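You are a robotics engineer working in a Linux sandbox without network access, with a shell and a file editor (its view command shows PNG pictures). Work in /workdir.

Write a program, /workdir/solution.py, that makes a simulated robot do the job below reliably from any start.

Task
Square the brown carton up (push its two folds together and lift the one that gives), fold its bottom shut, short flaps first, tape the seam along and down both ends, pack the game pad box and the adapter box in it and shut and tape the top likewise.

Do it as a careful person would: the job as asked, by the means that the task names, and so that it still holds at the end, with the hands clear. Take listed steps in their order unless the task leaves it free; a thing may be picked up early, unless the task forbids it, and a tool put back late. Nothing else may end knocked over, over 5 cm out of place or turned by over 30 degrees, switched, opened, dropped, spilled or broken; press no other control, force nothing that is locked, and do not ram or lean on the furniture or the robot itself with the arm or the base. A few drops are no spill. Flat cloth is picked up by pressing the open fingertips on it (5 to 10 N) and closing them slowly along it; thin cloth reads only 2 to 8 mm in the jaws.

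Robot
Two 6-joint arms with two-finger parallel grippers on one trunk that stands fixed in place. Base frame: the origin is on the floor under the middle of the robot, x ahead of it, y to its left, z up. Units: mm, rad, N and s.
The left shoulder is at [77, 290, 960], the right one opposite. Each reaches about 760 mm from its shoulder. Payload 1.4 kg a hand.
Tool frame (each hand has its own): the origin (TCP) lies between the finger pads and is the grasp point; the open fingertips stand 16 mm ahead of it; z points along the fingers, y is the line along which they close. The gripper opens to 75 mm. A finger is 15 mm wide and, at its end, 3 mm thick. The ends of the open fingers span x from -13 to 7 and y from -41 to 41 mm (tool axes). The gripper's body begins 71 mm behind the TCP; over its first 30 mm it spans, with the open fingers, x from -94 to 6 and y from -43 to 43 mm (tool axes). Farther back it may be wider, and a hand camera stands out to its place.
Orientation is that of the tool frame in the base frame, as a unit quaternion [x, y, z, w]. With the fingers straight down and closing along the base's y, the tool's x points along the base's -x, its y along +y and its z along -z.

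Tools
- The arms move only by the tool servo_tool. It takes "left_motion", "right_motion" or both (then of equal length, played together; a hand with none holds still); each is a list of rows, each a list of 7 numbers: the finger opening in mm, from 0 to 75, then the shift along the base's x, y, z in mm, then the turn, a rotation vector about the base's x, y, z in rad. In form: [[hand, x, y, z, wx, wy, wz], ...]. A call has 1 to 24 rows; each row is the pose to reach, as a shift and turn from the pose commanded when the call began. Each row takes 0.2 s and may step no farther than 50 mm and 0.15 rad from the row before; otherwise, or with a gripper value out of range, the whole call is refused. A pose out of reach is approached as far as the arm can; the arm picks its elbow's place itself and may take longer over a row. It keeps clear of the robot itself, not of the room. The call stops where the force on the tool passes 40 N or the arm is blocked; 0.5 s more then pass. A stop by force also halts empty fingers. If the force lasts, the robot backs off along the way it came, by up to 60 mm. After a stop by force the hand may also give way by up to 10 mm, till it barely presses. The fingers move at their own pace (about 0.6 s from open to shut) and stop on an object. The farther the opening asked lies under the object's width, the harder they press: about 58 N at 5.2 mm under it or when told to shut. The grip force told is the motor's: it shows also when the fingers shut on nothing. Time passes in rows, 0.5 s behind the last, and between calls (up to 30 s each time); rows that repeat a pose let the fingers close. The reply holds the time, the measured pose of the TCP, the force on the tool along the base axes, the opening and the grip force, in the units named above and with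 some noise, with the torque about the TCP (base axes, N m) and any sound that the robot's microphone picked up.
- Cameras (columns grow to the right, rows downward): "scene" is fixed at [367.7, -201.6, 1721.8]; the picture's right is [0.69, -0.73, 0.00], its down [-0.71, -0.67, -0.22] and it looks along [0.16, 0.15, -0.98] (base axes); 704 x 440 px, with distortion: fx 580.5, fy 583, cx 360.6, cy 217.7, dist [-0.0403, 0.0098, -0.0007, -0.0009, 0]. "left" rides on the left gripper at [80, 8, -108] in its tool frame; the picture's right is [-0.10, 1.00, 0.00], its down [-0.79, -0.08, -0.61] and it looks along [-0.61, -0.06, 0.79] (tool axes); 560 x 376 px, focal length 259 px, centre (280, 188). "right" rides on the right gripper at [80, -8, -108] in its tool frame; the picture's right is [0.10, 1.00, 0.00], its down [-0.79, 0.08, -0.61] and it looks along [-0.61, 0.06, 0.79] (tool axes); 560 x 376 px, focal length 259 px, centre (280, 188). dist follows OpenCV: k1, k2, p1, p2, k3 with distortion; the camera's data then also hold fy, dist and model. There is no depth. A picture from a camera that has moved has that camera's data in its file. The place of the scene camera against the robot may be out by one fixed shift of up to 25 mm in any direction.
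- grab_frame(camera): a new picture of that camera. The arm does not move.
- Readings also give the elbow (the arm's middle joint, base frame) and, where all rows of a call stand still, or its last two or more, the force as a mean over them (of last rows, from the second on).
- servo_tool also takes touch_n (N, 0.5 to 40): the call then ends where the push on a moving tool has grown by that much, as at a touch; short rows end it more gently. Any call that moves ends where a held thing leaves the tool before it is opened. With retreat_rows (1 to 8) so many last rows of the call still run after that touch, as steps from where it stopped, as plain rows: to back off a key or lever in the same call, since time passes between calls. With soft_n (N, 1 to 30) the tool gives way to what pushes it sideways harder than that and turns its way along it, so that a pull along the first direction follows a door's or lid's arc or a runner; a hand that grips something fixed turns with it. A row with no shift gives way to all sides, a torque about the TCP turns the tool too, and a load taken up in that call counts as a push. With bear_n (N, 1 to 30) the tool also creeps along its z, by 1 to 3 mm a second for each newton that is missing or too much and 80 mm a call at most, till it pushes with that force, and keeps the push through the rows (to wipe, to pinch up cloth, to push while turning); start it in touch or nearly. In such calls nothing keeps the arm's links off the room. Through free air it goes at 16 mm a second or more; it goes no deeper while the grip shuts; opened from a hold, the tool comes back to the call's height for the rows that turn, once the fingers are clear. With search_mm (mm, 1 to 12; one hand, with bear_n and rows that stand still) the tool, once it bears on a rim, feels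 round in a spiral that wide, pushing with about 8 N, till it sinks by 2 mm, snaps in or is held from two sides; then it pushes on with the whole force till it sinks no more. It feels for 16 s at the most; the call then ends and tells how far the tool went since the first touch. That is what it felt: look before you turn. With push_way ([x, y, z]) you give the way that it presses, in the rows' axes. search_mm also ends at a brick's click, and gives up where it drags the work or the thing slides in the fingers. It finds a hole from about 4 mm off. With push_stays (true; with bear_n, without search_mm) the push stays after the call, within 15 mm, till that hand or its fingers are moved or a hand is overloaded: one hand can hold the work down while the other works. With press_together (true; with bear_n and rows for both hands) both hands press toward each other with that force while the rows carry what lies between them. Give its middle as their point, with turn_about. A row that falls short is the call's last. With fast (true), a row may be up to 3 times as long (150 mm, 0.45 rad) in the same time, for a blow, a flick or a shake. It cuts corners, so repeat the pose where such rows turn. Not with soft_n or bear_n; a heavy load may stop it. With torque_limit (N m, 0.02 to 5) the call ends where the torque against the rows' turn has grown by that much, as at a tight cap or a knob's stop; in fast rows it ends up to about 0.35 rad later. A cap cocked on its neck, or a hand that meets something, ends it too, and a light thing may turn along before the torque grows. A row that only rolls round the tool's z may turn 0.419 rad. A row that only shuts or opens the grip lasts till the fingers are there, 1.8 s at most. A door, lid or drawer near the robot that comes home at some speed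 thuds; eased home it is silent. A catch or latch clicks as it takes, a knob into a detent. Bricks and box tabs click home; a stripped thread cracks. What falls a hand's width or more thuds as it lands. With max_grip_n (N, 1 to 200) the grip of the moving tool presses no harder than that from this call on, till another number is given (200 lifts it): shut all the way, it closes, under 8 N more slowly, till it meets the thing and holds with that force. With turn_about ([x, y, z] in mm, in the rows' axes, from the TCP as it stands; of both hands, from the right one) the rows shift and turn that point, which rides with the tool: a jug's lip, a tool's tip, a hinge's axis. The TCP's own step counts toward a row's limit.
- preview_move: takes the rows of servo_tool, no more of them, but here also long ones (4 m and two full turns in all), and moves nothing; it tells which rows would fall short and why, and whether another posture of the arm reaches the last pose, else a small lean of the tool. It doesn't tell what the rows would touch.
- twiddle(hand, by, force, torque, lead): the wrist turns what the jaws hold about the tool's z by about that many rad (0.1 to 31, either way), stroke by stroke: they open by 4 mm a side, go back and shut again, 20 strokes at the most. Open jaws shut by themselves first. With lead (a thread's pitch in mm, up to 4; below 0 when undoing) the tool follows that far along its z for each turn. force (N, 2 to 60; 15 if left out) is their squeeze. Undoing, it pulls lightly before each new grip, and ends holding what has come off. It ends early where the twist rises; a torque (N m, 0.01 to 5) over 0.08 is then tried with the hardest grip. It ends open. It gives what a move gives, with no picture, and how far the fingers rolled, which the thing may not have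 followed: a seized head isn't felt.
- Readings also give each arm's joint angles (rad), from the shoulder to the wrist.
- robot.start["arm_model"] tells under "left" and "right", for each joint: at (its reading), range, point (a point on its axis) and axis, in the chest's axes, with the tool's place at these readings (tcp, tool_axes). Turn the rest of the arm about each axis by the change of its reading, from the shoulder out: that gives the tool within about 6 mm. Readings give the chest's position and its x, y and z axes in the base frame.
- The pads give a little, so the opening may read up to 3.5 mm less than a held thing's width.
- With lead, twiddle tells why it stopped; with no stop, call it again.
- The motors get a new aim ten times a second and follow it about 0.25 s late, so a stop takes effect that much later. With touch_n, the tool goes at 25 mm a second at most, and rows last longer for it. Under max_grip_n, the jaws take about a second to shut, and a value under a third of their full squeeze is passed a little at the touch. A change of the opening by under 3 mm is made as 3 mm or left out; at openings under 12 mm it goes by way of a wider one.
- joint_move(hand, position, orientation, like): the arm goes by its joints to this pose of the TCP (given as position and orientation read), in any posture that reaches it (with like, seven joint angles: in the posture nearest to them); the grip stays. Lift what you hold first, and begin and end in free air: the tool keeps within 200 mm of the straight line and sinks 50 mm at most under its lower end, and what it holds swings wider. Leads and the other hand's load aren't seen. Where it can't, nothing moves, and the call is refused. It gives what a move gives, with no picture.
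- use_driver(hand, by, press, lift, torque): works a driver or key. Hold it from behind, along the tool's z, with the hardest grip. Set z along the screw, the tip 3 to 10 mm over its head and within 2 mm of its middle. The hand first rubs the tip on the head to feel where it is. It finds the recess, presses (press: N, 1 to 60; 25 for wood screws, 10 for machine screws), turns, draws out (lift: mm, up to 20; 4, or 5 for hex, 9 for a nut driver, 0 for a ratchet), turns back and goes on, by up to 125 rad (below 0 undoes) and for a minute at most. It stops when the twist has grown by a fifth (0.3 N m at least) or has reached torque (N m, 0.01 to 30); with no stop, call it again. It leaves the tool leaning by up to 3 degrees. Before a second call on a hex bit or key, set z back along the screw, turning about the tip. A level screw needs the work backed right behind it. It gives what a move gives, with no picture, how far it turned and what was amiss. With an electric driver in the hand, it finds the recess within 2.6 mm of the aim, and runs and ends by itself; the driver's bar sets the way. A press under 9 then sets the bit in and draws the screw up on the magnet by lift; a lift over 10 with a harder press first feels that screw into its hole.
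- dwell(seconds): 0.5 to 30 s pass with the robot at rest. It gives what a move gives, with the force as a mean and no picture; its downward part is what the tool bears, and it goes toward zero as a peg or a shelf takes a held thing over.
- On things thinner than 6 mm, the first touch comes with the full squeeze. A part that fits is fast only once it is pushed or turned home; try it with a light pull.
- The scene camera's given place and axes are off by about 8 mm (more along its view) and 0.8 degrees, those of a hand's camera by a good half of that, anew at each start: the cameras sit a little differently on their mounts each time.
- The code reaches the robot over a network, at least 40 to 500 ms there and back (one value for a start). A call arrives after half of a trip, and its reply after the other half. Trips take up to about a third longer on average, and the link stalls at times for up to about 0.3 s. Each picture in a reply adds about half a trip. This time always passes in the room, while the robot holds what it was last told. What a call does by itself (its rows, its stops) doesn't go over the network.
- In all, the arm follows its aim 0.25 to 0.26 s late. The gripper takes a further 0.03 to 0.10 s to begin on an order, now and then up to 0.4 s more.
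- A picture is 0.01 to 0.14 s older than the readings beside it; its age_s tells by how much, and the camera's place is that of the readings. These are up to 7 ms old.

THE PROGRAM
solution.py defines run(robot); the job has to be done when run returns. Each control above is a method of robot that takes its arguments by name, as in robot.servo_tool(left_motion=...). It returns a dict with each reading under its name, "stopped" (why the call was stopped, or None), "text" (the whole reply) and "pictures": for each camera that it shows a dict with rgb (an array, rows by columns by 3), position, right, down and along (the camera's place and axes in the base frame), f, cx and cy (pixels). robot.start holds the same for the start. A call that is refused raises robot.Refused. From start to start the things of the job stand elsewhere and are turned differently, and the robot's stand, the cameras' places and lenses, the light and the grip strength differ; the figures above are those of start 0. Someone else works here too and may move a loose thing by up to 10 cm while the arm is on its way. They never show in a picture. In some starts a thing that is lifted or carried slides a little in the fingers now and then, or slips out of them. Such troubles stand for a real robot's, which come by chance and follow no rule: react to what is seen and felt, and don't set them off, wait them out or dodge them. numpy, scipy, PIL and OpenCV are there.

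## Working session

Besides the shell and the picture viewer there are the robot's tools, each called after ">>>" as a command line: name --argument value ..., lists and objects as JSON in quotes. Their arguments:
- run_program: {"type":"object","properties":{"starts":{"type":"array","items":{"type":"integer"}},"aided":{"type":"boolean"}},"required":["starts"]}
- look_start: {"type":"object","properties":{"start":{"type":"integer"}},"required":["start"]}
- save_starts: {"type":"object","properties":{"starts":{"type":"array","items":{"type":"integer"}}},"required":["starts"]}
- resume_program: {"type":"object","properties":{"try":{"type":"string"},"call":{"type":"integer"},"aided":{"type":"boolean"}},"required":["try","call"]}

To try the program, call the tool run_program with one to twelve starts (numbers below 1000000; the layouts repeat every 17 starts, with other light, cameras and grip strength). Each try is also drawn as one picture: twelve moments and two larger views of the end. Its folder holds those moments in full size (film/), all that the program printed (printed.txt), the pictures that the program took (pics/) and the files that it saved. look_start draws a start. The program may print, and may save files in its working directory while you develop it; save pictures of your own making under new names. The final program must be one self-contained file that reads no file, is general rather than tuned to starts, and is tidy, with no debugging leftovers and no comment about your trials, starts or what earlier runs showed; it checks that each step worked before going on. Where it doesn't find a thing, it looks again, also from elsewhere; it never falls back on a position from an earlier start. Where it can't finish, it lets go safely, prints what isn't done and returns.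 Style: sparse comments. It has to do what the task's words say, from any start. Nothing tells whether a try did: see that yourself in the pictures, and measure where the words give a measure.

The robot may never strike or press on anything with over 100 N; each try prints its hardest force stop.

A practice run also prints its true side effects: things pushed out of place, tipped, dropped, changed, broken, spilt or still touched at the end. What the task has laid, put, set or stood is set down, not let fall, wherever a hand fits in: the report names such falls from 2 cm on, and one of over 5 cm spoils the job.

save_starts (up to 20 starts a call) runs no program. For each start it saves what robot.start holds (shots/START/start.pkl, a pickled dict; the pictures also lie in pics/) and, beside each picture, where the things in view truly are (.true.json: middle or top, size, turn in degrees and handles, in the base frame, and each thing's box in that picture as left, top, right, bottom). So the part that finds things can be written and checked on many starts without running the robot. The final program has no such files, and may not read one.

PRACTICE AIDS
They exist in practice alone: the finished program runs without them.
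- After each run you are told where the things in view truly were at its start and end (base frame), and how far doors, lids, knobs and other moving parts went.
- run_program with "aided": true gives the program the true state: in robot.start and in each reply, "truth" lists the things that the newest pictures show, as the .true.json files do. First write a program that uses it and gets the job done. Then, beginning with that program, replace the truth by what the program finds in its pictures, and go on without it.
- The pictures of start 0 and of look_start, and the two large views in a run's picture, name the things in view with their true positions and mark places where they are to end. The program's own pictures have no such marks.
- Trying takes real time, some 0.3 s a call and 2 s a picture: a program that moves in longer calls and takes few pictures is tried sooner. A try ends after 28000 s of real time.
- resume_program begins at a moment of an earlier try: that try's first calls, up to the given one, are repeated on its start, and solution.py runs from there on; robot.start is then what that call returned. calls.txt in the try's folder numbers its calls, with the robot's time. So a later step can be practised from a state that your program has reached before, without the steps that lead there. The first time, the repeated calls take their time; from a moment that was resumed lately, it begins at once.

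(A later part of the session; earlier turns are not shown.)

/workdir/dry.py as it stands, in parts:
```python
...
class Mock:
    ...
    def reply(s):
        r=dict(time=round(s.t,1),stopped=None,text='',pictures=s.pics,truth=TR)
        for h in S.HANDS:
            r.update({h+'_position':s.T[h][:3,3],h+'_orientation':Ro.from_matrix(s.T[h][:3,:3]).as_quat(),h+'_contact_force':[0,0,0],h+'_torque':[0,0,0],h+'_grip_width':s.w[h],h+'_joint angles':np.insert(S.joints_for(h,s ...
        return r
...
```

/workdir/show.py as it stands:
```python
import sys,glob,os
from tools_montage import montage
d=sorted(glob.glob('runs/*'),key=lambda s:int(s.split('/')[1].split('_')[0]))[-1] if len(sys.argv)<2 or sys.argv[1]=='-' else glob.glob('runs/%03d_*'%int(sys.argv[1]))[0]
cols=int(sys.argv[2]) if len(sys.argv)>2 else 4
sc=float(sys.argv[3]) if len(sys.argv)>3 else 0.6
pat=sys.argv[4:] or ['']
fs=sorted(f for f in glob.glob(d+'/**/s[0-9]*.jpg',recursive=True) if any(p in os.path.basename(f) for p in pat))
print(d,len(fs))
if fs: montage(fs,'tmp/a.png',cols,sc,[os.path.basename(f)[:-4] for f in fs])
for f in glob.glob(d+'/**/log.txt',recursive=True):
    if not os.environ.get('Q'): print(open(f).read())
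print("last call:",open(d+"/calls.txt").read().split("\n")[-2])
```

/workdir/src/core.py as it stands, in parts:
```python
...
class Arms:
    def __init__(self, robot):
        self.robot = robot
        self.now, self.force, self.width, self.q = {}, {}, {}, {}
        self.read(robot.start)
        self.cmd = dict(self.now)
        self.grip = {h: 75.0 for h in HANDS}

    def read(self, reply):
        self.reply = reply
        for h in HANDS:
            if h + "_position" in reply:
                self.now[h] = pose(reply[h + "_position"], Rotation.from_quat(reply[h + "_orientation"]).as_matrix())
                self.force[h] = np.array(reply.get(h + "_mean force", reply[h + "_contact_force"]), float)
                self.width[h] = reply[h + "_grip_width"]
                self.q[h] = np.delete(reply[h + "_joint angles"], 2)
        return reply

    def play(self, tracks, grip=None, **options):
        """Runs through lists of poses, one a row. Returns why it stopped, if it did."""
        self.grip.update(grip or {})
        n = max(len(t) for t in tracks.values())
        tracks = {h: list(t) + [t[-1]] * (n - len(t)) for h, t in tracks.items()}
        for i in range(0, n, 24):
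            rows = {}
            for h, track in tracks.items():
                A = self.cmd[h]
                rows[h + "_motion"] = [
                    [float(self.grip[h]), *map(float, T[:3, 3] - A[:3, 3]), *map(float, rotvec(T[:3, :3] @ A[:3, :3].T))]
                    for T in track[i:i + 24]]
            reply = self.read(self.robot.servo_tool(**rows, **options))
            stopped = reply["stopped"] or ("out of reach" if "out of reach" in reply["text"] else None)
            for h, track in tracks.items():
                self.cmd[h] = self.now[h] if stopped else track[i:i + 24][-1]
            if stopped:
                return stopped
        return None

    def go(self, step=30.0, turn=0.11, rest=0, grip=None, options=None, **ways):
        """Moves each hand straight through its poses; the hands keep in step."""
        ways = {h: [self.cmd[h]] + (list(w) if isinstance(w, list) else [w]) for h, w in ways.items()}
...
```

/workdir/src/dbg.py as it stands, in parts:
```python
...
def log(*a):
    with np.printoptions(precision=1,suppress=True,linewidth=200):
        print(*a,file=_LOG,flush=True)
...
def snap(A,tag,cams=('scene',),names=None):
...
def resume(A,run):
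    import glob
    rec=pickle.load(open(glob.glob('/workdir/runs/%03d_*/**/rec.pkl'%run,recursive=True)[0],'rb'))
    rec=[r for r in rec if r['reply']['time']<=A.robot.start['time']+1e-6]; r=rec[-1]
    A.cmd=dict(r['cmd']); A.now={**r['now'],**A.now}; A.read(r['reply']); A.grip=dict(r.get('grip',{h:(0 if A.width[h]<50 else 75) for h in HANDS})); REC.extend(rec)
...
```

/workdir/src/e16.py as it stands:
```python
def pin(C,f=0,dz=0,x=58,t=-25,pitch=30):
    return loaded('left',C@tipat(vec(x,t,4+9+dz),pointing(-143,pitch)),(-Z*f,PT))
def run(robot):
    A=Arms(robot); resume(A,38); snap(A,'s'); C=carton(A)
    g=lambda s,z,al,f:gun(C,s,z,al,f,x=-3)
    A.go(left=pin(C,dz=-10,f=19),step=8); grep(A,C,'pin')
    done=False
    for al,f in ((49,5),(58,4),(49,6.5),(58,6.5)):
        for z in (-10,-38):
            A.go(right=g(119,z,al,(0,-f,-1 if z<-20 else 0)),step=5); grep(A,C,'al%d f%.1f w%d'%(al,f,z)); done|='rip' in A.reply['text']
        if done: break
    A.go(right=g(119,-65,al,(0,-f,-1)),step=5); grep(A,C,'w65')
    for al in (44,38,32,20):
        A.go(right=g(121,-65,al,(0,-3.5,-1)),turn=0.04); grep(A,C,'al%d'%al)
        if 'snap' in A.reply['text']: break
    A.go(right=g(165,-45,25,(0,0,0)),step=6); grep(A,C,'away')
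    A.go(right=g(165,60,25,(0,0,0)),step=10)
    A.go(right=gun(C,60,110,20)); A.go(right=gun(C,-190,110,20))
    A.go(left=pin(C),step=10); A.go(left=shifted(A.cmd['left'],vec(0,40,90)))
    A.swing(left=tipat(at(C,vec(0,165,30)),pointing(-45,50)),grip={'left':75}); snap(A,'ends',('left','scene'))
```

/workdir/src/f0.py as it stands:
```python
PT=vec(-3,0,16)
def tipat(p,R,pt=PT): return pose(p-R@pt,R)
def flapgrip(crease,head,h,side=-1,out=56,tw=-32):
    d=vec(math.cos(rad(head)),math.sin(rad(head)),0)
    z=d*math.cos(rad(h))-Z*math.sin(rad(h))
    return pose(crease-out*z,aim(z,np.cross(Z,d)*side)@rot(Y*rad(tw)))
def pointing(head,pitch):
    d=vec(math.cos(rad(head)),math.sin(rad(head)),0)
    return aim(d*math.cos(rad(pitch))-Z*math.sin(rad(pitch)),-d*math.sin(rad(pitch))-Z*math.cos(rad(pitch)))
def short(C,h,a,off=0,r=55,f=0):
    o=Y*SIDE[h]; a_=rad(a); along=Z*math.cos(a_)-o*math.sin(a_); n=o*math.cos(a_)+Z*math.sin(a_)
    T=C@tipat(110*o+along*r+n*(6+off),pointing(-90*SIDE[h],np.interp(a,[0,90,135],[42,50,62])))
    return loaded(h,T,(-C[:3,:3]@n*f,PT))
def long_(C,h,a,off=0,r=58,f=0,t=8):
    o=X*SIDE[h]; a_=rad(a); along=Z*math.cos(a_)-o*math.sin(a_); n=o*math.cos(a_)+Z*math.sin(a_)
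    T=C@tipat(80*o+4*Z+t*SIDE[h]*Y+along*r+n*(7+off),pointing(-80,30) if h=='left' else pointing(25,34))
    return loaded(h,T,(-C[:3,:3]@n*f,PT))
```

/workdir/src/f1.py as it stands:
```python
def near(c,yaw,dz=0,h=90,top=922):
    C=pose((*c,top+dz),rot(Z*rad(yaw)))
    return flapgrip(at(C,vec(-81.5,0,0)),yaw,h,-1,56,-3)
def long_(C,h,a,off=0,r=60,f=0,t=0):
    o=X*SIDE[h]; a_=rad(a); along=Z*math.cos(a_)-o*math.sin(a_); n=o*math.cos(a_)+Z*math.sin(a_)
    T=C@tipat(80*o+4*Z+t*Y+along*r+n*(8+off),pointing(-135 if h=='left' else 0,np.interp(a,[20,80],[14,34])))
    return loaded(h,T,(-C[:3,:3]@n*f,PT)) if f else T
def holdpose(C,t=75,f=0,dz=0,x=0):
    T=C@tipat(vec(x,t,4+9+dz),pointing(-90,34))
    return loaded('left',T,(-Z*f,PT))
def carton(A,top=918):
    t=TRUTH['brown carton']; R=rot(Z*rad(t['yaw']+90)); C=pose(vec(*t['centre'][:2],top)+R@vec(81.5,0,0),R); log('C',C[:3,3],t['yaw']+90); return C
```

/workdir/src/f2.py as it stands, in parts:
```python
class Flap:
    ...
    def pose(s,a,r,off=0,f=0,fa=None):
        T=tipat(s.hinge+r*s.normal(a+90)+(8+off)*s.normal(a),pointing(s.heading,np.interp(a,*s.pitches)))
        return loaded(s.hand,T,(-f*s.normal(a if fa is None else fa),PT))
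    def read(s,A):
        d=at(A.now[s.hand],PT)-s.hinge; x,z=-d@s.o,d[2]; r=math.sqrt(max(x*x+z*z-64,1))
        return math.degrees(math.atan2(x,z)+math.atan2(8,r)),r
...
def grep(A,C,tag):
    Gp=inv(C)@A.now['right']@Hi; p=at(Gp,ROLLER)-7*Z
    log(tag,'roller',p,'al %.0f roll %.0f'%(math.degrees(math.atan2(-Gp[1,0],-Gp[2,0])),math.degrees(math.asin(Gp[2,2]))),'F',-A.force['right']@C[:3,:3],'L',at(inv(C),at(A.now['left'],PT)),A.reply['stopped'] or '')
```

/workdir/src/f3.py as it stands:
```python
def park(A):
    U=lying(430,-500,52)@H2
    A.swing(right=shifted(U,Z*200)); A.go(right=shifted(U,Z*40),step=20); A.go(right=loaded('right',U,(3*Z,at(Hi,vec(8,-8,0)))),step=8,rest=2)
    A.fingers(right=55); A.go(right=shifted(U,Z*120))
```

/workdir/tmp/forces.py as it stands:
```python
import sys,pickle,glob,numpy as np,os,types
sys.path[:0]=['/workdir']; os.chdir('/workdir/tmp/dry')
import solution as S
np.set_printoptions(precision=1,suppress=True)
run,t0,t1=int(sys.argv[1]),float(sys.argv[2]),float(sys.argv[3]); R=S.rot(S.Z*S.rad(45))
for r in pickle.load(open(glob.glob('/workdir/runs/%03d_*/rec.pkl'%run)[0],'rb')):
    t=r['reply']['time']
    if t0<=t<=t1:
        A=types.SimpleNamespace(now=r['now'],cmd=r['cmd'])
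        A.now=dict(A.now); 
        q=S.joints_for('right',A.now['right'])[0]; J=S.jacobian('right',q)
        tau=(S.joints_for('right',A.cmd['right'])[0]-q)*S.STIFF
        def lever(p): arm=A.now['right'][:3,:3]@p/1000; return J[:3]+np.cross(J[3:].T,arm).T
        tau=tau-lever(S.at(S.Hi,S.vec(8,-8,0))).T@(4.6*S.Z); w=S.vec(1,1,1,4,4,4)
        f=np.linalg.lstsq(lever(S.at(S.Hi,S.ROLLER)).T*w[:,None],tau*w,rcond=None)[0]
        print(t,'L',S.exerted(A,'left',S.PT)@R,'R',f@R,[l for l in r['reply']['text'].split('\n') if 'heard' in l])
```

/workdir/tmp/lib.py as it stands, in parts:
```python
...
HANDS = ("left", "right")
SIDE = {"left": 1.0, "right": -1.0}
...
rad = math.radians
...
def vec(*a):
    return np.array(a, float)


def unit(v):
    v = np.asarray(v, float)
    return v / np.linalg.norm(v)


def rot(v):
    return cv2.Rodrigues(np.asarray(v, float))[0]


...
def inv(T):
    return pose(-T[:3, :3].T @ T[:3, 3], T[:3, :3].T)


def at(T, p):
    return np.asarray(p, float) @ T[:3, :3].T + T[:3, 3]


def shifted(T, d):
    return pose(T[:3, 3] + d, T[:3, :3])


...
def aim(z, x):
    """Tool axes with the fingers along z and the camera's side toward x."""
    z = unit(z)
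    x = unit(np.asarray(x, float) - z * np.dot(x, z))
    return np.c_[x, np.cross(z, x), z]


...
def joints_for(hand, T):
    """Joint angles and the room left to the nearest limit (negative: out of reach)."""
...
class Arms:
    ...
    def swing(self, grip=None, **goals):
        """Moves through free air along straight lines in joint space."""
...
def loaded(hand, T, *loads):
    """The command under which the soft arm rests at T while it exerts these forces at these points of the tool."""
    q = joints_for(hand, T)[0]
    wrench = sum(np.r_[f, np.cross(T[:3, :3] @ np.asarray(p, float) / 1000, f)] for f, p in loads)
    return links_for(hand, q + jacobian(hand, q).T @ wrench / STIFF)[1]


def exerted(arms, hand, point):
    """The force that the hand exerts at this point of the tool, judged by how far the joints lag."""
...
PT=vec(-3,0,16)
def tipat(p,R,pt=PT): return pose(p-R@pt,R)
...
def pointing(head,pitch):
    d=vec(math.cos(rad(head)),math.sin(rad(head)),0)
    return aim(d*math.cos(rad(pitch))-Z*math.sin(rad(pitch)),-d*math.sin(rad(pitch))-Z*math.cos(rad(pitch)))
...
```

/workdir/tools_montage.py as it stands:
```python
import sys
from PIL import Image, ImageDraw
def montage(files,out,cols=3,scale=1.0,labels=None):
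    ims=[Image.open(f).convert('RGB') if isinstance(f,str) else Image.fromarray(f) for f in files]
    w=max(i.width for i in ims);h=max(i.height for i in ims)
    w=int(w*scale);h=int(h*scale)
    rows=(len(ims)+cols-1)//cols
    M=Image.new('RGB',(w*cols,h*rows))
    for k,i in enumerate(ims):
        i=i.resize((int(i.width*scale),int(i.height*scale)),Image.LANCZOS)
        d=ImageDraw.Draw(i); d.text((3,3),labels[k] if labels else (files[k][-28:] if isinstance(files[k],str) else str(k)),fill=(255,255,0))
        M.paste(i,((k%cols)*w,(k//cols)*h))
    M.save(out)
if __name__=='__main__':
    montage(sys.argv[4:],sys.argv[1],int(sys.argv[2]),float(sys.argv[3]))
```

>>> resume_program --try "038_start15" --call 181 --aided true

```text
start 15: the program ran to its end; ended at 328 s after 18 calls; force stops 0; side effects: tape gun is still touched; picture: runs/043_start15/film.png
truly, at the start (base frame, mm): brown carton middle [440.0, -85.0, 742.0], turned -90.0 degrees; game pad box middle [450.0, 125.0, 760.0], turned -90.0 degrees; brown carton inside top [395.0, -85.0, 823.0], turned -90.0 degrees; adapter box middle [450.0, 220.0, 765.0], turned -90.0 degrees; red tape gun middle [460.0, -494.0, 769.0], turned 0.0 degrees; brown carton right bottom flap middle [353.0, -275.0, 745.0], turned to -0.0 degrees (shut 90.0, open 0.0); brown carton back bottom flap middle [349.0, -245.0, 751.0], turned to 0.0 degrees (shut 90.0, open 0.0); brown carton left bottom flap middle [353.0, -55.0, 748.0], turned to 0.0 degrees (shut 90.0, open 0.0); brown carton left wall middle [440.0, -55.0, 748.0], turned to 2.0 degrees (shut 90.0, open 0.0); brown carton front bottom flap middle [349.0, -85.0, 742.0], turned to 0.0 degrees (shut 90.0, open 0.0); brown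 carton back wall middle [440.0, -245.0, 751.0], turned to 178.0 degrees (shut 90.0, open 0.0); brown carton left top flap middle [527.0, -55.0, 748.0], turned to 0.0 degrees (shut 90.0, open 0.0); brown carton front top flap middle [531.0, -85.0, 742.0], turned to 0.0 degrees (shut 90.0, open 0.0); brown carton back top flap middle [531.0, -245.0, 751.0], turned to 0.0 degrees (shut 90.0, open 0.0)
truly, at the end (base frame, mm): brown carton middle [361.0, -197.0, 871.0], turned -40.0 degrees; game pad box middle [450.0, 125.0, 760.0], turned -90.0 degrees; brown carton inside top [413.0, -134.0, 916.0], turned -40.0 degrees; adapter box middle [450.0, 220.0, 765.0], turned -90.0 degrees; red tape gun middle [504.0, -202.0, 1170.0], turned -33.0 degrees; brown carton left wall middle [330.0, -64.0, 871.0], turned to 87.8 degrees (shut 90.0, open 0.0); brown carton left bottom flap middle [360.0, -92.0, 918.0], turned to 90.3 degrees (shut 90.0, open 0.0); brown carton left top flap middle [330.0, -65.0, 784.0], turned to 1.1 degrees (shut 90.0, open 0.0); brown carton back bottom flap middle [444.0, -106.0, 922.0], turned to 90.3 degrees (shut 90.0, open 0.0); brown carton front bottom flap middle [387.0, -166.0, 922.0], turned to 90.3 degrees (shut 90.0, open 0.0); brown carton back wall middle [470.0, -75.0, 871.0], turned to 92.2 degrees (shut 90.0, open 0.0); brown carton back top flap middle [470.0, -75.0, 780.0], turned to 0.6 degrees (shut 90.0, open 0.0); brown carton right bottom flap middle [471.0, -181.0, 917.0], turned to 91.9 degrees (shut 90.0, open 0.0); brown carton front top flap middle [361.0, -196.0, 780.0], turned to 1.4 degrees (shut 90.0, open 0.0); brown carton right wall middle [501.0, -208.0, 871.0], turned to 87.8 degrees (shut 90.0, open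 0.0)
truly, parts that move: brown carton right bottom flap turns from 90 (shut) to 0 (open) degrees: -0 at the start, -0 to 92 on the way, 91.9 at the end; brown carton back bottom flap turns from 90 (shut) to 0 (open) degrees: 0 at the start, 0 to 90.3 on the way, 90.3 at the end; brown carton left bottom flap turns from 90 (shut) to 0 (open) degrees: 0 at the start, 0 to 90.7 on the way, 90.3 at the end; brown carton left wall turns from 90 (shut) to 0 (open) degrees: 2 at the start, 2 to 87.8 on the way, 87.8 at the end; brown carton front bottom flap turns from 90 (shut) to 0 (open) degrees: 0 at the start, 0 to 90.3 on the way, 90.3 at the end; brown carton back wall turns from 90 (shut) to 0 (open) degrees: 178 at the start, 92.2 to 178 on the way, 92.2 at the end; brown carton left top flap turns from 90 (shut) to 0 (open) degrees: 0 at the start, 0 to 1.1 on the way, 1.1 at the end; brown carton front top flap turns from 90 (shut) to 0 (open) degrees: 0 at the start, 0 to 1.4 on the way, 1.4 at the end
```

```bash
cd /workdir && python3 show.py - 1 0.7 ends_left; python3 tmp/forces.py 43 298 322
```

```text
runs/043_start15 1
   s bB=90.3 fB=90.3 lB=90.7 lW=87.8 rB=92 rW=87.8 ncarton[327, -150, 871] y-45.0 t90
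C [384.6 -92.4 918. ] 45.0
   TEXT ['stopped in row 7 (left hand): the arm was blocked (hand on something outside); the commanded pose is now the measured one']
pin roller [ -6.9 134.  -33.5] al 47 roll 2 F [ 0.7 -0.6  3. ] L [ 59.8 -35.6   9. ] stopped in row 7 (left hand): the arm was blocked (hand on something outside); the commanded pose is now the measured one
al49 f5.0 w-10 roller [-19.6 103.2 -20.8] al 53 roll 4 F [1.8 3.1 6.8] L [ 61.8 -31.6   3.8] 
al49 f5.0 w-38 roller [-21.2 103.4 -48.5] al 52 roll 4 F [ 0.5 -1.5  2.1] L [ 61.8 -31.6   3.8] 
w65 roller [-21.  103.8 -75.9] al 52 roll 4 F [-0.1 -0.2  2.4] L [ 61.8 -31.6   3.8] 
al44 roller [-15.2 114.7 -83.9] al 46 roll 3 F [-0.4 -1.   3.3] L [ 61.8 -31.6   3.8] 
al38 roller [-14.4 114.8 -83.9] al 40 roll 3 F [3.1 0.3 5.1] L [ 61.8 -31.6   3.8] 
al32 roller [ -8.6 121.2 -82.6] al 33 roll 2 F [-1.  -2.3  3.8] L [ 61.8 -31.6   3.8] 
   TEXT ['heard: snap']
al20 roller [ -5.6 115.9 -83. ] al 21 roll 1 F [-2.1 -1.3  3.1] L [ 61.9 -31.6   3.8] 
away roller [  4.9 197.  -63.5] al 20 roll -1 F [2.4 1.4 5.7] L [ 62.  -31.6   3.8] 
   ends bB=90.3 fB=90.3 lB=90.3 lW=87.8 rB=91.9 rW=87.8 ncarton[361, -197, 871] y-40.0 t90

last call: 199 327.7 s grab_frame
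298.9 L [ -0.4   0.4 -10.5] R [ 0.7 -2.7 -0.7] []
301.5 L [0. 0. 0.] R [ 0.4 -2.6  2.8] []
303.0 L [-0.8 -1.   0.5] R [ 2.9 -3.6  3.1] []
304.9 L [-0.8 -1.   0.5] R [ 4.  -4.5  1.6] []
306.7 L [-0.8 -1.   0.5] R [ 3.8 -4.6  1.6] []
308.1 L [-0.8 -1.   0.5] R [-0.5 -1.3  3.8] []
309.3 L [-0.8 -1.   0.5] R [-3.1 -0.5  4.9] []
310.4 L [-0.8 -1.   0.5] R [-5.1 -0.7  6. ] []
312.2 L [-0.8 -1.   0.6] R [-9.1 -0.1 10. ] ['heard: snap']
315.8 L [-0.8 -1.   0.5] R [-7.8 -0.8  9. ] []
318.6 L [-0.8 -1.   0.5] R [-6.4 -1.2  6.6] []
320.1 L [-0.8 -1.   0.5] R [-6.4 -1.7  6.7] []
```

View /workdir/tmp/a.png

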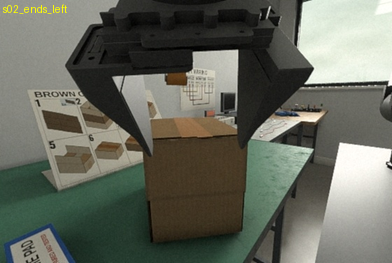

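```bash
cd /workdir
python3 - <<'E'
s=open('src/core.py').read()
s=s.replace("""            for h, track in tracks.items():
                self.cmd[h] = self.now[h] if stopped else track[i:i + 24][-1]
            if stopped:
                return stopped
""","""            if stopped:
                self.cmd = dict(self.now)
                return stopped
            for h, track in tracks.items():
                self.cmd[h] = track[i:i + 24][-1]
""")
s=s.replace("""        self.reply = reply
""","""        self.reply = reply
        for line in reply.get("text", "").split("\\n"):
            if line.startswith("heard:"):
                self.heard += line[6:].replace(",", " ").split()
""").replace("        self.now, self.force, self.width, self.q = {}, {}, {}, {}\n","        self.now, self.force, self.width, self.q, self.heard = {}, {}, {}, {}, []\n")
open('src/core.py','w').write(s)
s=open('src/e16.py').read()
s=s.replace("    A.go(left=pin(C,dz=-10,f=19),step=8); grep(A,C,'pin')\n","    A.heard=[]\n").replace("((49,5),(58,4),(49,6.5),(58,6.5))","((60,3),(60,4),(49,5),(49,6))").replace("done|='rip' in A.reply['text']","done|='rip' in A.heard").replace("    A.go(left=pin(C),step=10); ","    ")
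open('src/e16.py','w').write(s)
E
./mk.sh src/core.py src/dbg.py src/gun0.py src/f0.py src/f1.py src/f2.py src/f3.py src/e16.py; python3 dry.py 38 181
```

```text
call 14 CLEAR ((50, 'fore', 'fing'), 14) 15
call 15 CLEAR ((47, 'fore', 'fing'), 1) 11
dry run done: 19 calls, t=337
```

>>> resume_program --try "038_start15" --call 181 --aided true

```text
start 15: the program ran to its end; ended at 330 s after 18 calls; force stops 0; side effects: tape gun is still touched; picture: runs/044_start15/film.png
truly, at the start (base frame, mm): brown carton middle [440.0, -85.0, 742.0], turned -90.0 degrees; game pad box middle [450.0, 125.0, 760.0], turned -90.0 degrees; brown carton inside top [395.0, -85.0, 823.0], turned -90.0 degrees; adapter box middle [450.0, 220.0, 765.0], turned -90.0 degrees; red tape gun middle [460.0, -494.0, 769.0], turned 0.0 degrees; brown carton right bottom flap middle [353.0, -275.0, 745.0], turned to -0.0 degrees (shut 90.0, open 0.0); brown carton back bottom flap middle [349.0, -245.0, 751.0], turned to 0.0 degrees (shut 90.0, open 0.0); brown carton left bottom flap middle [353.0, -55.0, 748.0], turned to 0.0 degrees (shut 90.0, open 0.0); brown carton left wall middle [440.0, -55.0, 748.0], turned to 2.0 degrees (shut 90.0, open 0.0); brown carton front bottom flap middle [349.0, -85.0, 742.0], turned to 0.0 degrees (shut 90.0, open 0.0); brown carton back wall middle [440.0, -245.0, 751.0], turned to 178.0 degrees (shut 90.0, open 0.0); brown carton left top flap middle [527.0, -55.0, 748.0], turned to 0.0 degrees (shut 90.0, open 0.0); brown carton front top flap middle [531.0, -85.0, 742.0], turned to 0.0 degrees (shut 90.0, open 0.0); brown carton back top flap middle [531.0, -245.0, 751.0], turned to 0.0 degrees (shut 90.0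, open 0.0)
truly, at the end (base frame, mm): brown carton middle [340.0, -172.0, 871.0], turned -40.0 degrees; game pad box middle [450.0, 125.0, 760.0], turned -90.0 degrees; brown carton inside top [392.0, -109.0, 916.0], turned -40.0 degrees; adapter box middle [450.0, 220.0, 765.0], turned -90.0 degrees; red tape gun middle [516.0, -221.0, 1186.0], turned -41.0 degrees; brown carton left wall middle [308.0, -39.0, 871.0], turned to 87.9 degrees (shut 90.0, open 0.0); brown carton left bottom flap middle [339.0, -66.0, 918.0], turned to 90.3 degrees (shut 90.0, open 0.0); brown carton left top flap middle [309.0, -40.0, 784.0], turned to 1.1 degrees (shut 90.0, open 0.0); brown carton back bottom flap middle [423.0, -81.0, 922.0], turned to 90.3 degrees (shut 90.0, open 0.0); brown carton front bottom flap middle [366.0, -141.0, 922.0], turned to 90.3 degrees (shut 90.0, open 0.0); brown carton back wall middle [449.0, -50.0, 871.0], turned to 92.1 degrees (shut 90.0, open 0.0); brown carton right bottom flap middle [450.0, -155.0, 917.0], turned to 92.0 degrees (shut 90.0, open 0.0); brown carton back top flap middle [449.0, -50.0, 780.0], turned to 0.5 degrees (shut 90.0, open 0.0); brown carton front top flap middle [340.0, -171.0, 780.0], turned to 1.3 degrees (shut 90.0, open 0.0); brown carton right wall middle [480.0, -182.0, 871.0], turned to 87.9 degrees (shut 90.0, open 0.0)
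truly, parts that move: brown carton right bottom flap turns from 90 (shut) to 0 (open) degrees: -0 at the start, -0 to 92 on the way, 92 at the end; brown carton back bottom flap turns from 90 (shut) to 0 (open) degrees: 0 at the start, 0 to 90.3 on the way, 90.3 at the end; brown carton left bottom flap turns from 90 (shut) to 0 (open) degrees: 0 at the start, 0 to 90.7 on the way, 90.3 at the end; brown carton left wall turns from 90 (shut) to 0 (open) degrees: 2 at the start, 2 to 87.9 on the way, 87.9 at the end; brown carton front bottom flap turns from 90 (shut) to 0 (open) degrees: 0 at the start, 0 to 90.3 on the way, 90.3 at the end; brown carton back wall turns from 90 (shut) to 0 (open) degrees: 178 at the start, 92.1 to 178 on the way, 92.1 at the end; brown carton left top flap turns from 90 (shut) to 0 (open) degrees: 0 at the start, 0 to 1.1 on the way, 1.1 at the end; brown carton front top flap turns from 90 (shut) to 0 (open) degrees: 0 at the start, 0 to 1.3 on the way, 1.3 at the end
```

```bash
cd /workdir && python3 show.py - 1 0.7 ends_left; python3 tmp/forces.py 44 298 322
```

```text
runs/044_start15 1
   s bB=90.3 fB=90.3 lB=90.7 lW=87.8 rB=92 rW=87.8 ncarton[327, -150, 871] y-45.0 t90
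C [384.6 -92.4 918. ] 45.0
al60 f3.0 w-10 roller [ -2.7 119.2  -8.7] al 59 roll -1 F [-1.2 -3.5  2.7] L [ 61.1 -23.2   0.7] 
al60 f3.0 w-38 roller [ -3.7 120.1 -37.6] al 59 roll -0 F [-0.1 -4.8  2.1] L [ 61.1 -23.2   0.6] 
al60 f4.0 w-10 roller [ -6.9 114.7 -10.9] al 60 roll 0 F [ 0.1 -3.7  4.6] L [ 61.1 -23.3   0.7] 
al60 f4.0 w-38 roller [ -5.2 115.2 -35.9] al 60 roll -1 F [ 0.  -2.8  2.8] L [ 61.1 -23.3   0.7] 
   TEXT ['heard: rip']
al49 f5.0 w-10 roller [-13.  101.2  -4.9] al 52 roll 1 F [ 1.1 -2.6  6.5] L [ 60.9 -23.3   0.7] 
al49 f5.0 w-38 roller [-12.6 102.1 -32.5] al 52 roll 1 F [ 0.5 -3.3  1.4] L [ 60.9 -23.3   0.7] 
w65 roller [-12.  102.7 -60.2] al 52 roll 1 F [ 0.7 -2.7  2.1] L [ 60.9 -23.3   0.6] 
al44 roller [-13.1 103.  -63.1] al 47 roll 1 F [-1.9 -4.5  4.1] L [ 60.9 -23.3   0.7] 
   TEXT ['heard: snap']
al38 roller [-10.5 102.9 -61.9] al 41 roll 1 F [-1.  -3.5  3.7] L [ 60.9 -23.3   0.7] 
away roller [ -0.5 168.8 -43.1] al 25 roll -1 F [ 0.6 -0.8  4.8] L [ 60.9 -23.5   0.7] 
   ends bB=90.3 fB=90.3 lB=90.3 lW=87.9 rB=92 rW=87.9 ncarton[340, -172, 871] y-40.0 t90

last call: 199 330.3 s grab_frame
298.9 L [ -0.4   0.4 -10.5] R [ 0.7 -2.7 -0.7] []
301.0 L [ -0.4   0.4 -10.5] R [ 0.1 -3.3 -0.3] []
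303.0 L [ -0.4   0.4 -10.5] R [ 1.3 -3.7 -1. ] []
305.0 L [ -0.4   0.4 -10.5] R [ 0.8 -3.7  0.7] []
306.9 L [ -0.4   0.4 -10.5] R [ 0.1 -4.  -1.3] []
310.6 L [ -0.4   0.4 -10.5] R [ 0.8 -3.8  0.1] ['heard: rip']
312.6 L [ -0.4   0.4 -10.5] R [ 0.8 -4.2 -1.3] []
314.4 L [ -0.3   0.4 -10.5] R [ 0.4 -4.  -1.2] []
315.7 L [ -0.3   0.4 -10.5] R [ 0.3 -2.1 -0.5] []
316.9 L [ -0.3   0.4 -10.5] R [-0.5 -1.8 -0.8] ['heard: snap']
319.5 L [ -0.3   0.5 -10.5] R [ 0.2 -0.2 -0.6] []
```

View /workdir/tmp/a.png

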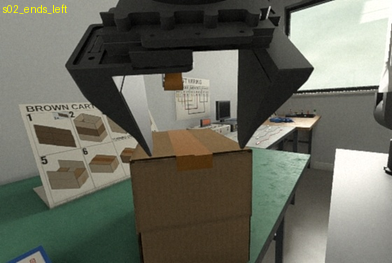

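```bash
cd /workdir
cat > src/f4.py <<'E'
def vee(h,K,th,tilt,out=0,f=0,w=60):
    """K: frame at the middle between the two corners, y toward the left one; th: turn about y."""
    s=SIDE[h]; R=K[:3,:3]@rot(Y*rad(th)); b=R@rot(Z*rad(-8.7))@Y*s
    up=R@Z; z=-b*math.cos(rad(tilt))-up*math.sin(rad(tilt))
    T=tipat(at(K,vec(0,s*140,0))+b*(out-w/2+3),aim(z,-up))
    return loaded(h,T,(-s*K[:3,1]*f+(0.5*Z if f else 0),PT)) if f else T
E
cat src/core.py src/gun0.py src/f0.py src/f1.py src/f2.py src/f4.py > tmp/lib.py; cat > tmp/s3.py <<'E'
from lib import *
for c in ((387,-95),(420,-95),(450,-95)):
 for yaw in (8.7,0):
  print(c,yaw)
  for th,z in ((0,871),(0,950),(30,950),(60,950),(90,950),(120,950),(150,950),(180,950),(180,870),(180,794)):
    K=pose((*c,z),rot(Z*rad(yaw))); o=[]
    for h in HANDS:
        ok=[t for t in range(-45,46,5) if min(joints_for(h,vee(h,K,th,t,f=f))[1] for f in (0,7))>0.08]
        o.append(str(ok and (ok[0],ok[-1],len(ok))))
    print('  ',th,z,*o)
E
cd tmp; python3 s3.py | paste - - - - - - - - - - - | sed 's/\t */|/g'
```

```text
(387, -95) 8.7|0 871 (5, 45, 9) (25, 45, 5)|0 950 (0, 45, 10) (25, 45, 5)|30 950 (5, 45, 9) []|60 950 (15, 15, 1) []|90 950 [] (-45, -20, 5)|120 950 [] (-45, -20, 6)|150 950 [] (-45, -25, 5)|180 950 [] []|180 870 [] (-45, -35, 3)|180 794 [] (-45, -25, 5)
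(387, -95) 0|0 871 (5, 45, 9) (15, 45, 7)|0 950 (0, 45, 10) (15, 45, 7)|30 950 (15, 35, 5) []|60 950 [] []|90 950 [] (-45, -10, 8)|120 950 (-45, -35, 3) (-45, -15, 7)|150 950 [] (-45, -20, 6)|180 950 [] (-45, -35, 3)|180 870 [] (-45, -20, 6)|180 794 [] (-45, -15, 7)
(420, -95) 8.7|0 871 (5, 45, 9) (25, 45, 5)|0 950 (0, 45, 10) (30, 45, 4)|30 950 (5, 45, 9) []|60 950 (10, 10, 1) []|90 950 [] (-45, -20, 5)|120 950 [] (-45, -20, 6)|150 950 [] (-45, -30, 4)|180 950 [] []|180 870 [] (-45, -40, 2)|180 794 [] (-45, -35, 3)
(420, -95) 0|0 871 (5, 45, 9) (15, 45, 7)|0 950 (5, 45, 9) (15, 45, 7)|30 950 (20, 25, 2) []|60 950 [] []|90 950 [] (-45, -10, 8)|120 950 (-45, -35, 3) (-45, -15, 7)|150 950 [] (-45, -20, 6)|180 950 [] (-45, -40, 2)|180 870 [] (-45, -25, 5)|180 794 [] (-45, -20, 6)
(450, -95) 8.7|0 871 (0, 45, 10) (25, 45, 5)|0 950 (0, 45, 10) (30, 45, 4)|30 950 (5, 40, 8) []|60 950 (10, 10, 1) []|90 950 [] (-45, -20, 5)|120 950 [] (-45, -20, 6)|150 950 [] (-45, -30, 4)|180 950 [] []|180 870 [] []|180 794 [] (-45, -40, 2)
(450, -95) 0|0 871 (10, 45, 8) (10, 45, 8)|0 950 (10, 45, 8) (10, 45, 8)|30 950 (20, 20, 1) []|60 950 [] []|90 950 [] (-45, -10, 8)|120 950 (-45, -30, 4) (-45, -15, 7)|150 950 [] (-45, -20, 6)|180 950 [] []|180 870 [] (-45, -30, 4)|180 794 [] (-45, -25, 5)
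```

```bash
cd /workdir && cat > src/f4.py <<'E'
def vee(h,K,th,tilt=25,fwd=0,out=0,f=0,w=60,cam=-1):
    """K: frame at the middle between the two corners, y toward the left one; th: turn about y."""
    s=SIDE[h]; R=K[:3,:3]@rot(Y*rad(th)); b=R@rot(Z*rad(-8.7))@Y*s; up=R@Z
    z=K[:3,:3]@unit(vec(math.tan(rad(fwd)),-s,-math.tan(rad(tilt))))
    Rt=aim(z,cam*up); Rt=np.c_[np.cross(unit(np.cross(z,cam*up)),z),unit(np.cross(z,cam*up)),z]
    line=Rt[:,1]; side=np.cross(up,b); e=math.atan2(line@b*np.sign(line@side),abs(line@side))
    mid=(w/2)*(-b*math.cos(2*e)+side*math.sin(2*e))
    T=tipat(at(K,vec(0,s*140,0))+mid+K[:3,1]*s*(out+3),Rt)
    return loaded(h,T,(-s*K[:3,1]*f+0.5*Z,PT)) if f else T
E
cat src/core.py src/gun0.py src/f0.py src/f1.py src/f2.py src/f4.py > tmp/lib.py; cat > tmp/s3.py <<'E'
from lib import *
import itertools
for c in ((387,-95),(420,-95),(460,-95),(420,-30)):
  res=[]
  for yaw,tilt,fwd,cam in itertools.product((8,0,-8,-16),(15,22,30),(-10,0,10),(1,-1)):
    m=[]
    for th,z in ((0,850),(0,935),(45,935),(90,935),(135,935),(180,935),(180,815)):
        K=pose((*c,z),rot(Z*rad(yaw)))
        m.append(min(joints_for(h,vee(h,K,-cam*th,tilt,fwd,f=f,cam=cam))[1] for h in HANDS for f in (0,7)))
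    res.append((round(min(m),2),yaw,tilt,fwd,cam))
  print(c,sorted(res)[::-1][:8])
E
cd tmp; python3 s3.py | sed 's/np.float64//g'
```

```text
(387, -95) [((0.4), -16, 30, 0, 1), ((0.4), -16, 30, 0, -1), ((0.27), -16, 22, 0, 1), ((0.27), -16, 22, 0, -1), ((0.21), -8, 30, 0, 1), ((0.21), -8, 30, 0, -1), ((0.17), -8, 22, 0, 1), ((0.16), -8, 22, 0, -1)]
(420, -95) [((0.27), -16, 22, 0, 1), ((0.26), -8, 30, 0, 1), ((0.25), -8, 30, 0, -1), ((0.24), -16, 22, 0, -1), ((0.22), -8, 22, 0, 1), ((0.22), -16, 30, 0, 1), ((0.21), -8, 22, 0, -1), ((0.16), -16, 30, 0, -1)]
(460, -95) [((0.3), -8, 30, 0, 1), ((0.29), -8, 30, 0, -1), ((0.27), -8, 22, 0, 1), ((0.27), -8, 22, 0, -1), ((0.17), -8, 15, 0, -1), ((0.16), -8, 15, 0, 1), ((0.06), -16, 30, 10, -1), ((0.04), -16, 30, 10, 1)]
(420, -30) [((0.33), -8, 30, 0, 1), ((0.33), -8, 30, 0, -1), ((0.28), 0, 30, 0, 1), ((0.28), 0, 30, 0, -1), ((0.27), -8, 22, 0, 1), ((0.27), -8, 22, 0, -1), ((0.26), 0, 22, 0, 1), ((0.25), 0, 22, 0, -1)]
```

```bash
cd /workdir && cat > tmp/s4.py <<'E'
from lib import *
np.set_printoptions(precision=0,suppress=True)
K=pose((400,-90,850),rot(Z*rad(-10)))
for th in (0,45,90,135,180):
    Cc=pose(K[:3,3],K[:3,:3]@rot(Y*rad(th))@rot(Z*rad(36.3)))
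    print(th,[at(inv(Cc),at(vee(h,K,th),vec(-3,y,16))) for h in HANDS for y in (-30,30)])
E
cd tmp; python3 s4.py
```

```text
0 [array([ 47., 106.,   0.]), array([95., 71.,  0.]), array([ -47., -106.,    0.]), array([-95., -71.,   0.])]
45 [array([61., 95., -0.]), array([118.,  76.,   0.]), array([ -40., -127.,    0.]), array([-75., -78.,   0.])]
90 [array([67., 93.,  0.]), array([126.,  82.,   0.]), array([ -41., -135.,   -0.]), array([-70., -82.,  -0.])]
135 [array([61., 95., -0.]), array([118.,  76.,   0.]), array([ -40., -127.,   -0.]), array([-75., -78.,  -0.])]
180 [array([ 47., 106.,   0.]), array([95., 71.,  0.]), array([ -47., -106.,    0.]), array([-95., -71.,   0.])]
```

```bash
cd /workdir && sed -i 's/mid=(w\/2)\*(-b\*math.cos(2\*e)+side\*math.sin(2\*e))/mid=(w\/2)*(-b*math.cos(2*e)-side*math.sin(2*e))/' src/f4.py && cat src/core.py src/gun0.py src/f0.py src/f1.py src/f2.py src/f4.py > tmp/lib.py; (cd tmp; python3 s4.py)
cat > src/e18.py <<'E'
def run(robot):
    A=Arms(robot); resume(A,39); snap(A,'s'); C=carton(A)
    A.swing(left=tipat(vec(330,200,1000),pointing(-30,70)),right=tipat(at(C,vec(0,-20,70)),pointing(30,90)),grip={'right':0})
    for name,R,pt,w,d in (('closed',pointing(30,90),PT,0,vec(40,0,0)),('open',pointing(30,90),PT,60,vec(-40,0,0)),('p60',pointing(30,60),PT,0,vec(0,40,0)),('pad',pointing(30,90)@rot(X*rad(20)),vec(-3,-30,16),60,vec(0,-40,0))):
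        if at(tipat(vec(0,0,0),R,pt),pt*vec(1,-1,1))[2]<-1: pt=pt*vec(1,-1,1)
        P=lambda dz,f,o=0*X:loaded('right',tipat(at(C,vec(-10,0,7+dz)+o),R,pt),(-Z*f,pt))
        A.go(right=P(25,0),grip={'right':w},rest=2); A.go(right=P(0,10),step=5); log(name,exerted(A,'right',pt)@C[:3,:3],at(inv(C),at(A.now['right'],pt)))
        for k in (0.5,1,1.4):
            A.go(right=P(0,10,d*k),step=5); log('  ',exerted(A,'right',pt)@C[:3,:3],at(inv(C),at(A.now['right'],pt)))
        A.go(right=shifted(A.now['right'],Z*25),step=8); C0=C; snap(A,name); C=carton(A); log('moved',at(inv(C0),C[:3,3]))
E
./mk.sh src/core.py src/dbg.py src/gun0.py src/f0.py src/f1.py src/f2.py src/f3.py src/f4.py src/e18.py; python3 dry.py 39 205
```

```text
0 [array([ 34., 119.,   0.]), array([82., 84.,  0.]), array([ -34., -119.,    0.]), array([-82., -84.,   0.])]
45 [array([ 26., 129.,   0.]), array([ 84., 111.,   0.]), array([ -54., -113.,   -0.]), array([-89., -64.,  -0.])]
90 [array([ 28., 133.,   0.]), array([ 86., 121.,  -0.]), array([ -64., -112.,   -0.]), array([-93., -60.,  -0.])]
135 [array([ 26., 129.,   0.]), array([ 84., 111.,   0.]), array([ -54., -113.,    0.]), array([-89., -64.,   0.])]
180 [array([ 34., 119.,   0.]), array([82., 84.,  0.]), array([ -34., -119.,    0.]), array([-82., -84.,   0.])]
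call 1 right margin -0.12 row 11/11 [ 395. -113. 1004.] [ 0.51  0.69  0.79  1.66  1.57 -0.01] ['swing:188', 'run:379']
call 2 right margin 0.01 row 1/4 [ 384. -110.  985.] [0.53 0.62 0.99 1.53 1.57 0.01] ['go:176', 'run:383']
call 6 right margin 0.05 row 4/4 [417. -66. 913.] [0.58 0.91 0.78 1.49 1.57 0.05] ['go:176', 'run:385']
call 7 right margin -0.09 row 4/4 [417. -66. 938.] [0.58 0.95 0.6  1.62 1.57 0.05] ['go:176', 'run:386']
call 8 right margin 0.02 row 1/5 [402. -79. 947.] [0.57 0.79 0.85 1.52 1.57 0.05] ['go:176', 'run:383']
call 20 right margin 0.06 row 5/7 [ 385. -126.  975.] [0.63 0.59 1.11 1.48 1.92 0.12] ['go:176', 'run:383']
call 21 right margin 0.08 row 1/10 [ 385. -125.  970.] [0.63 0.59 1.13 1.46 1.91 0.12] ['go:176', 'run:383']
dry run done: 25 calls, t=378
```

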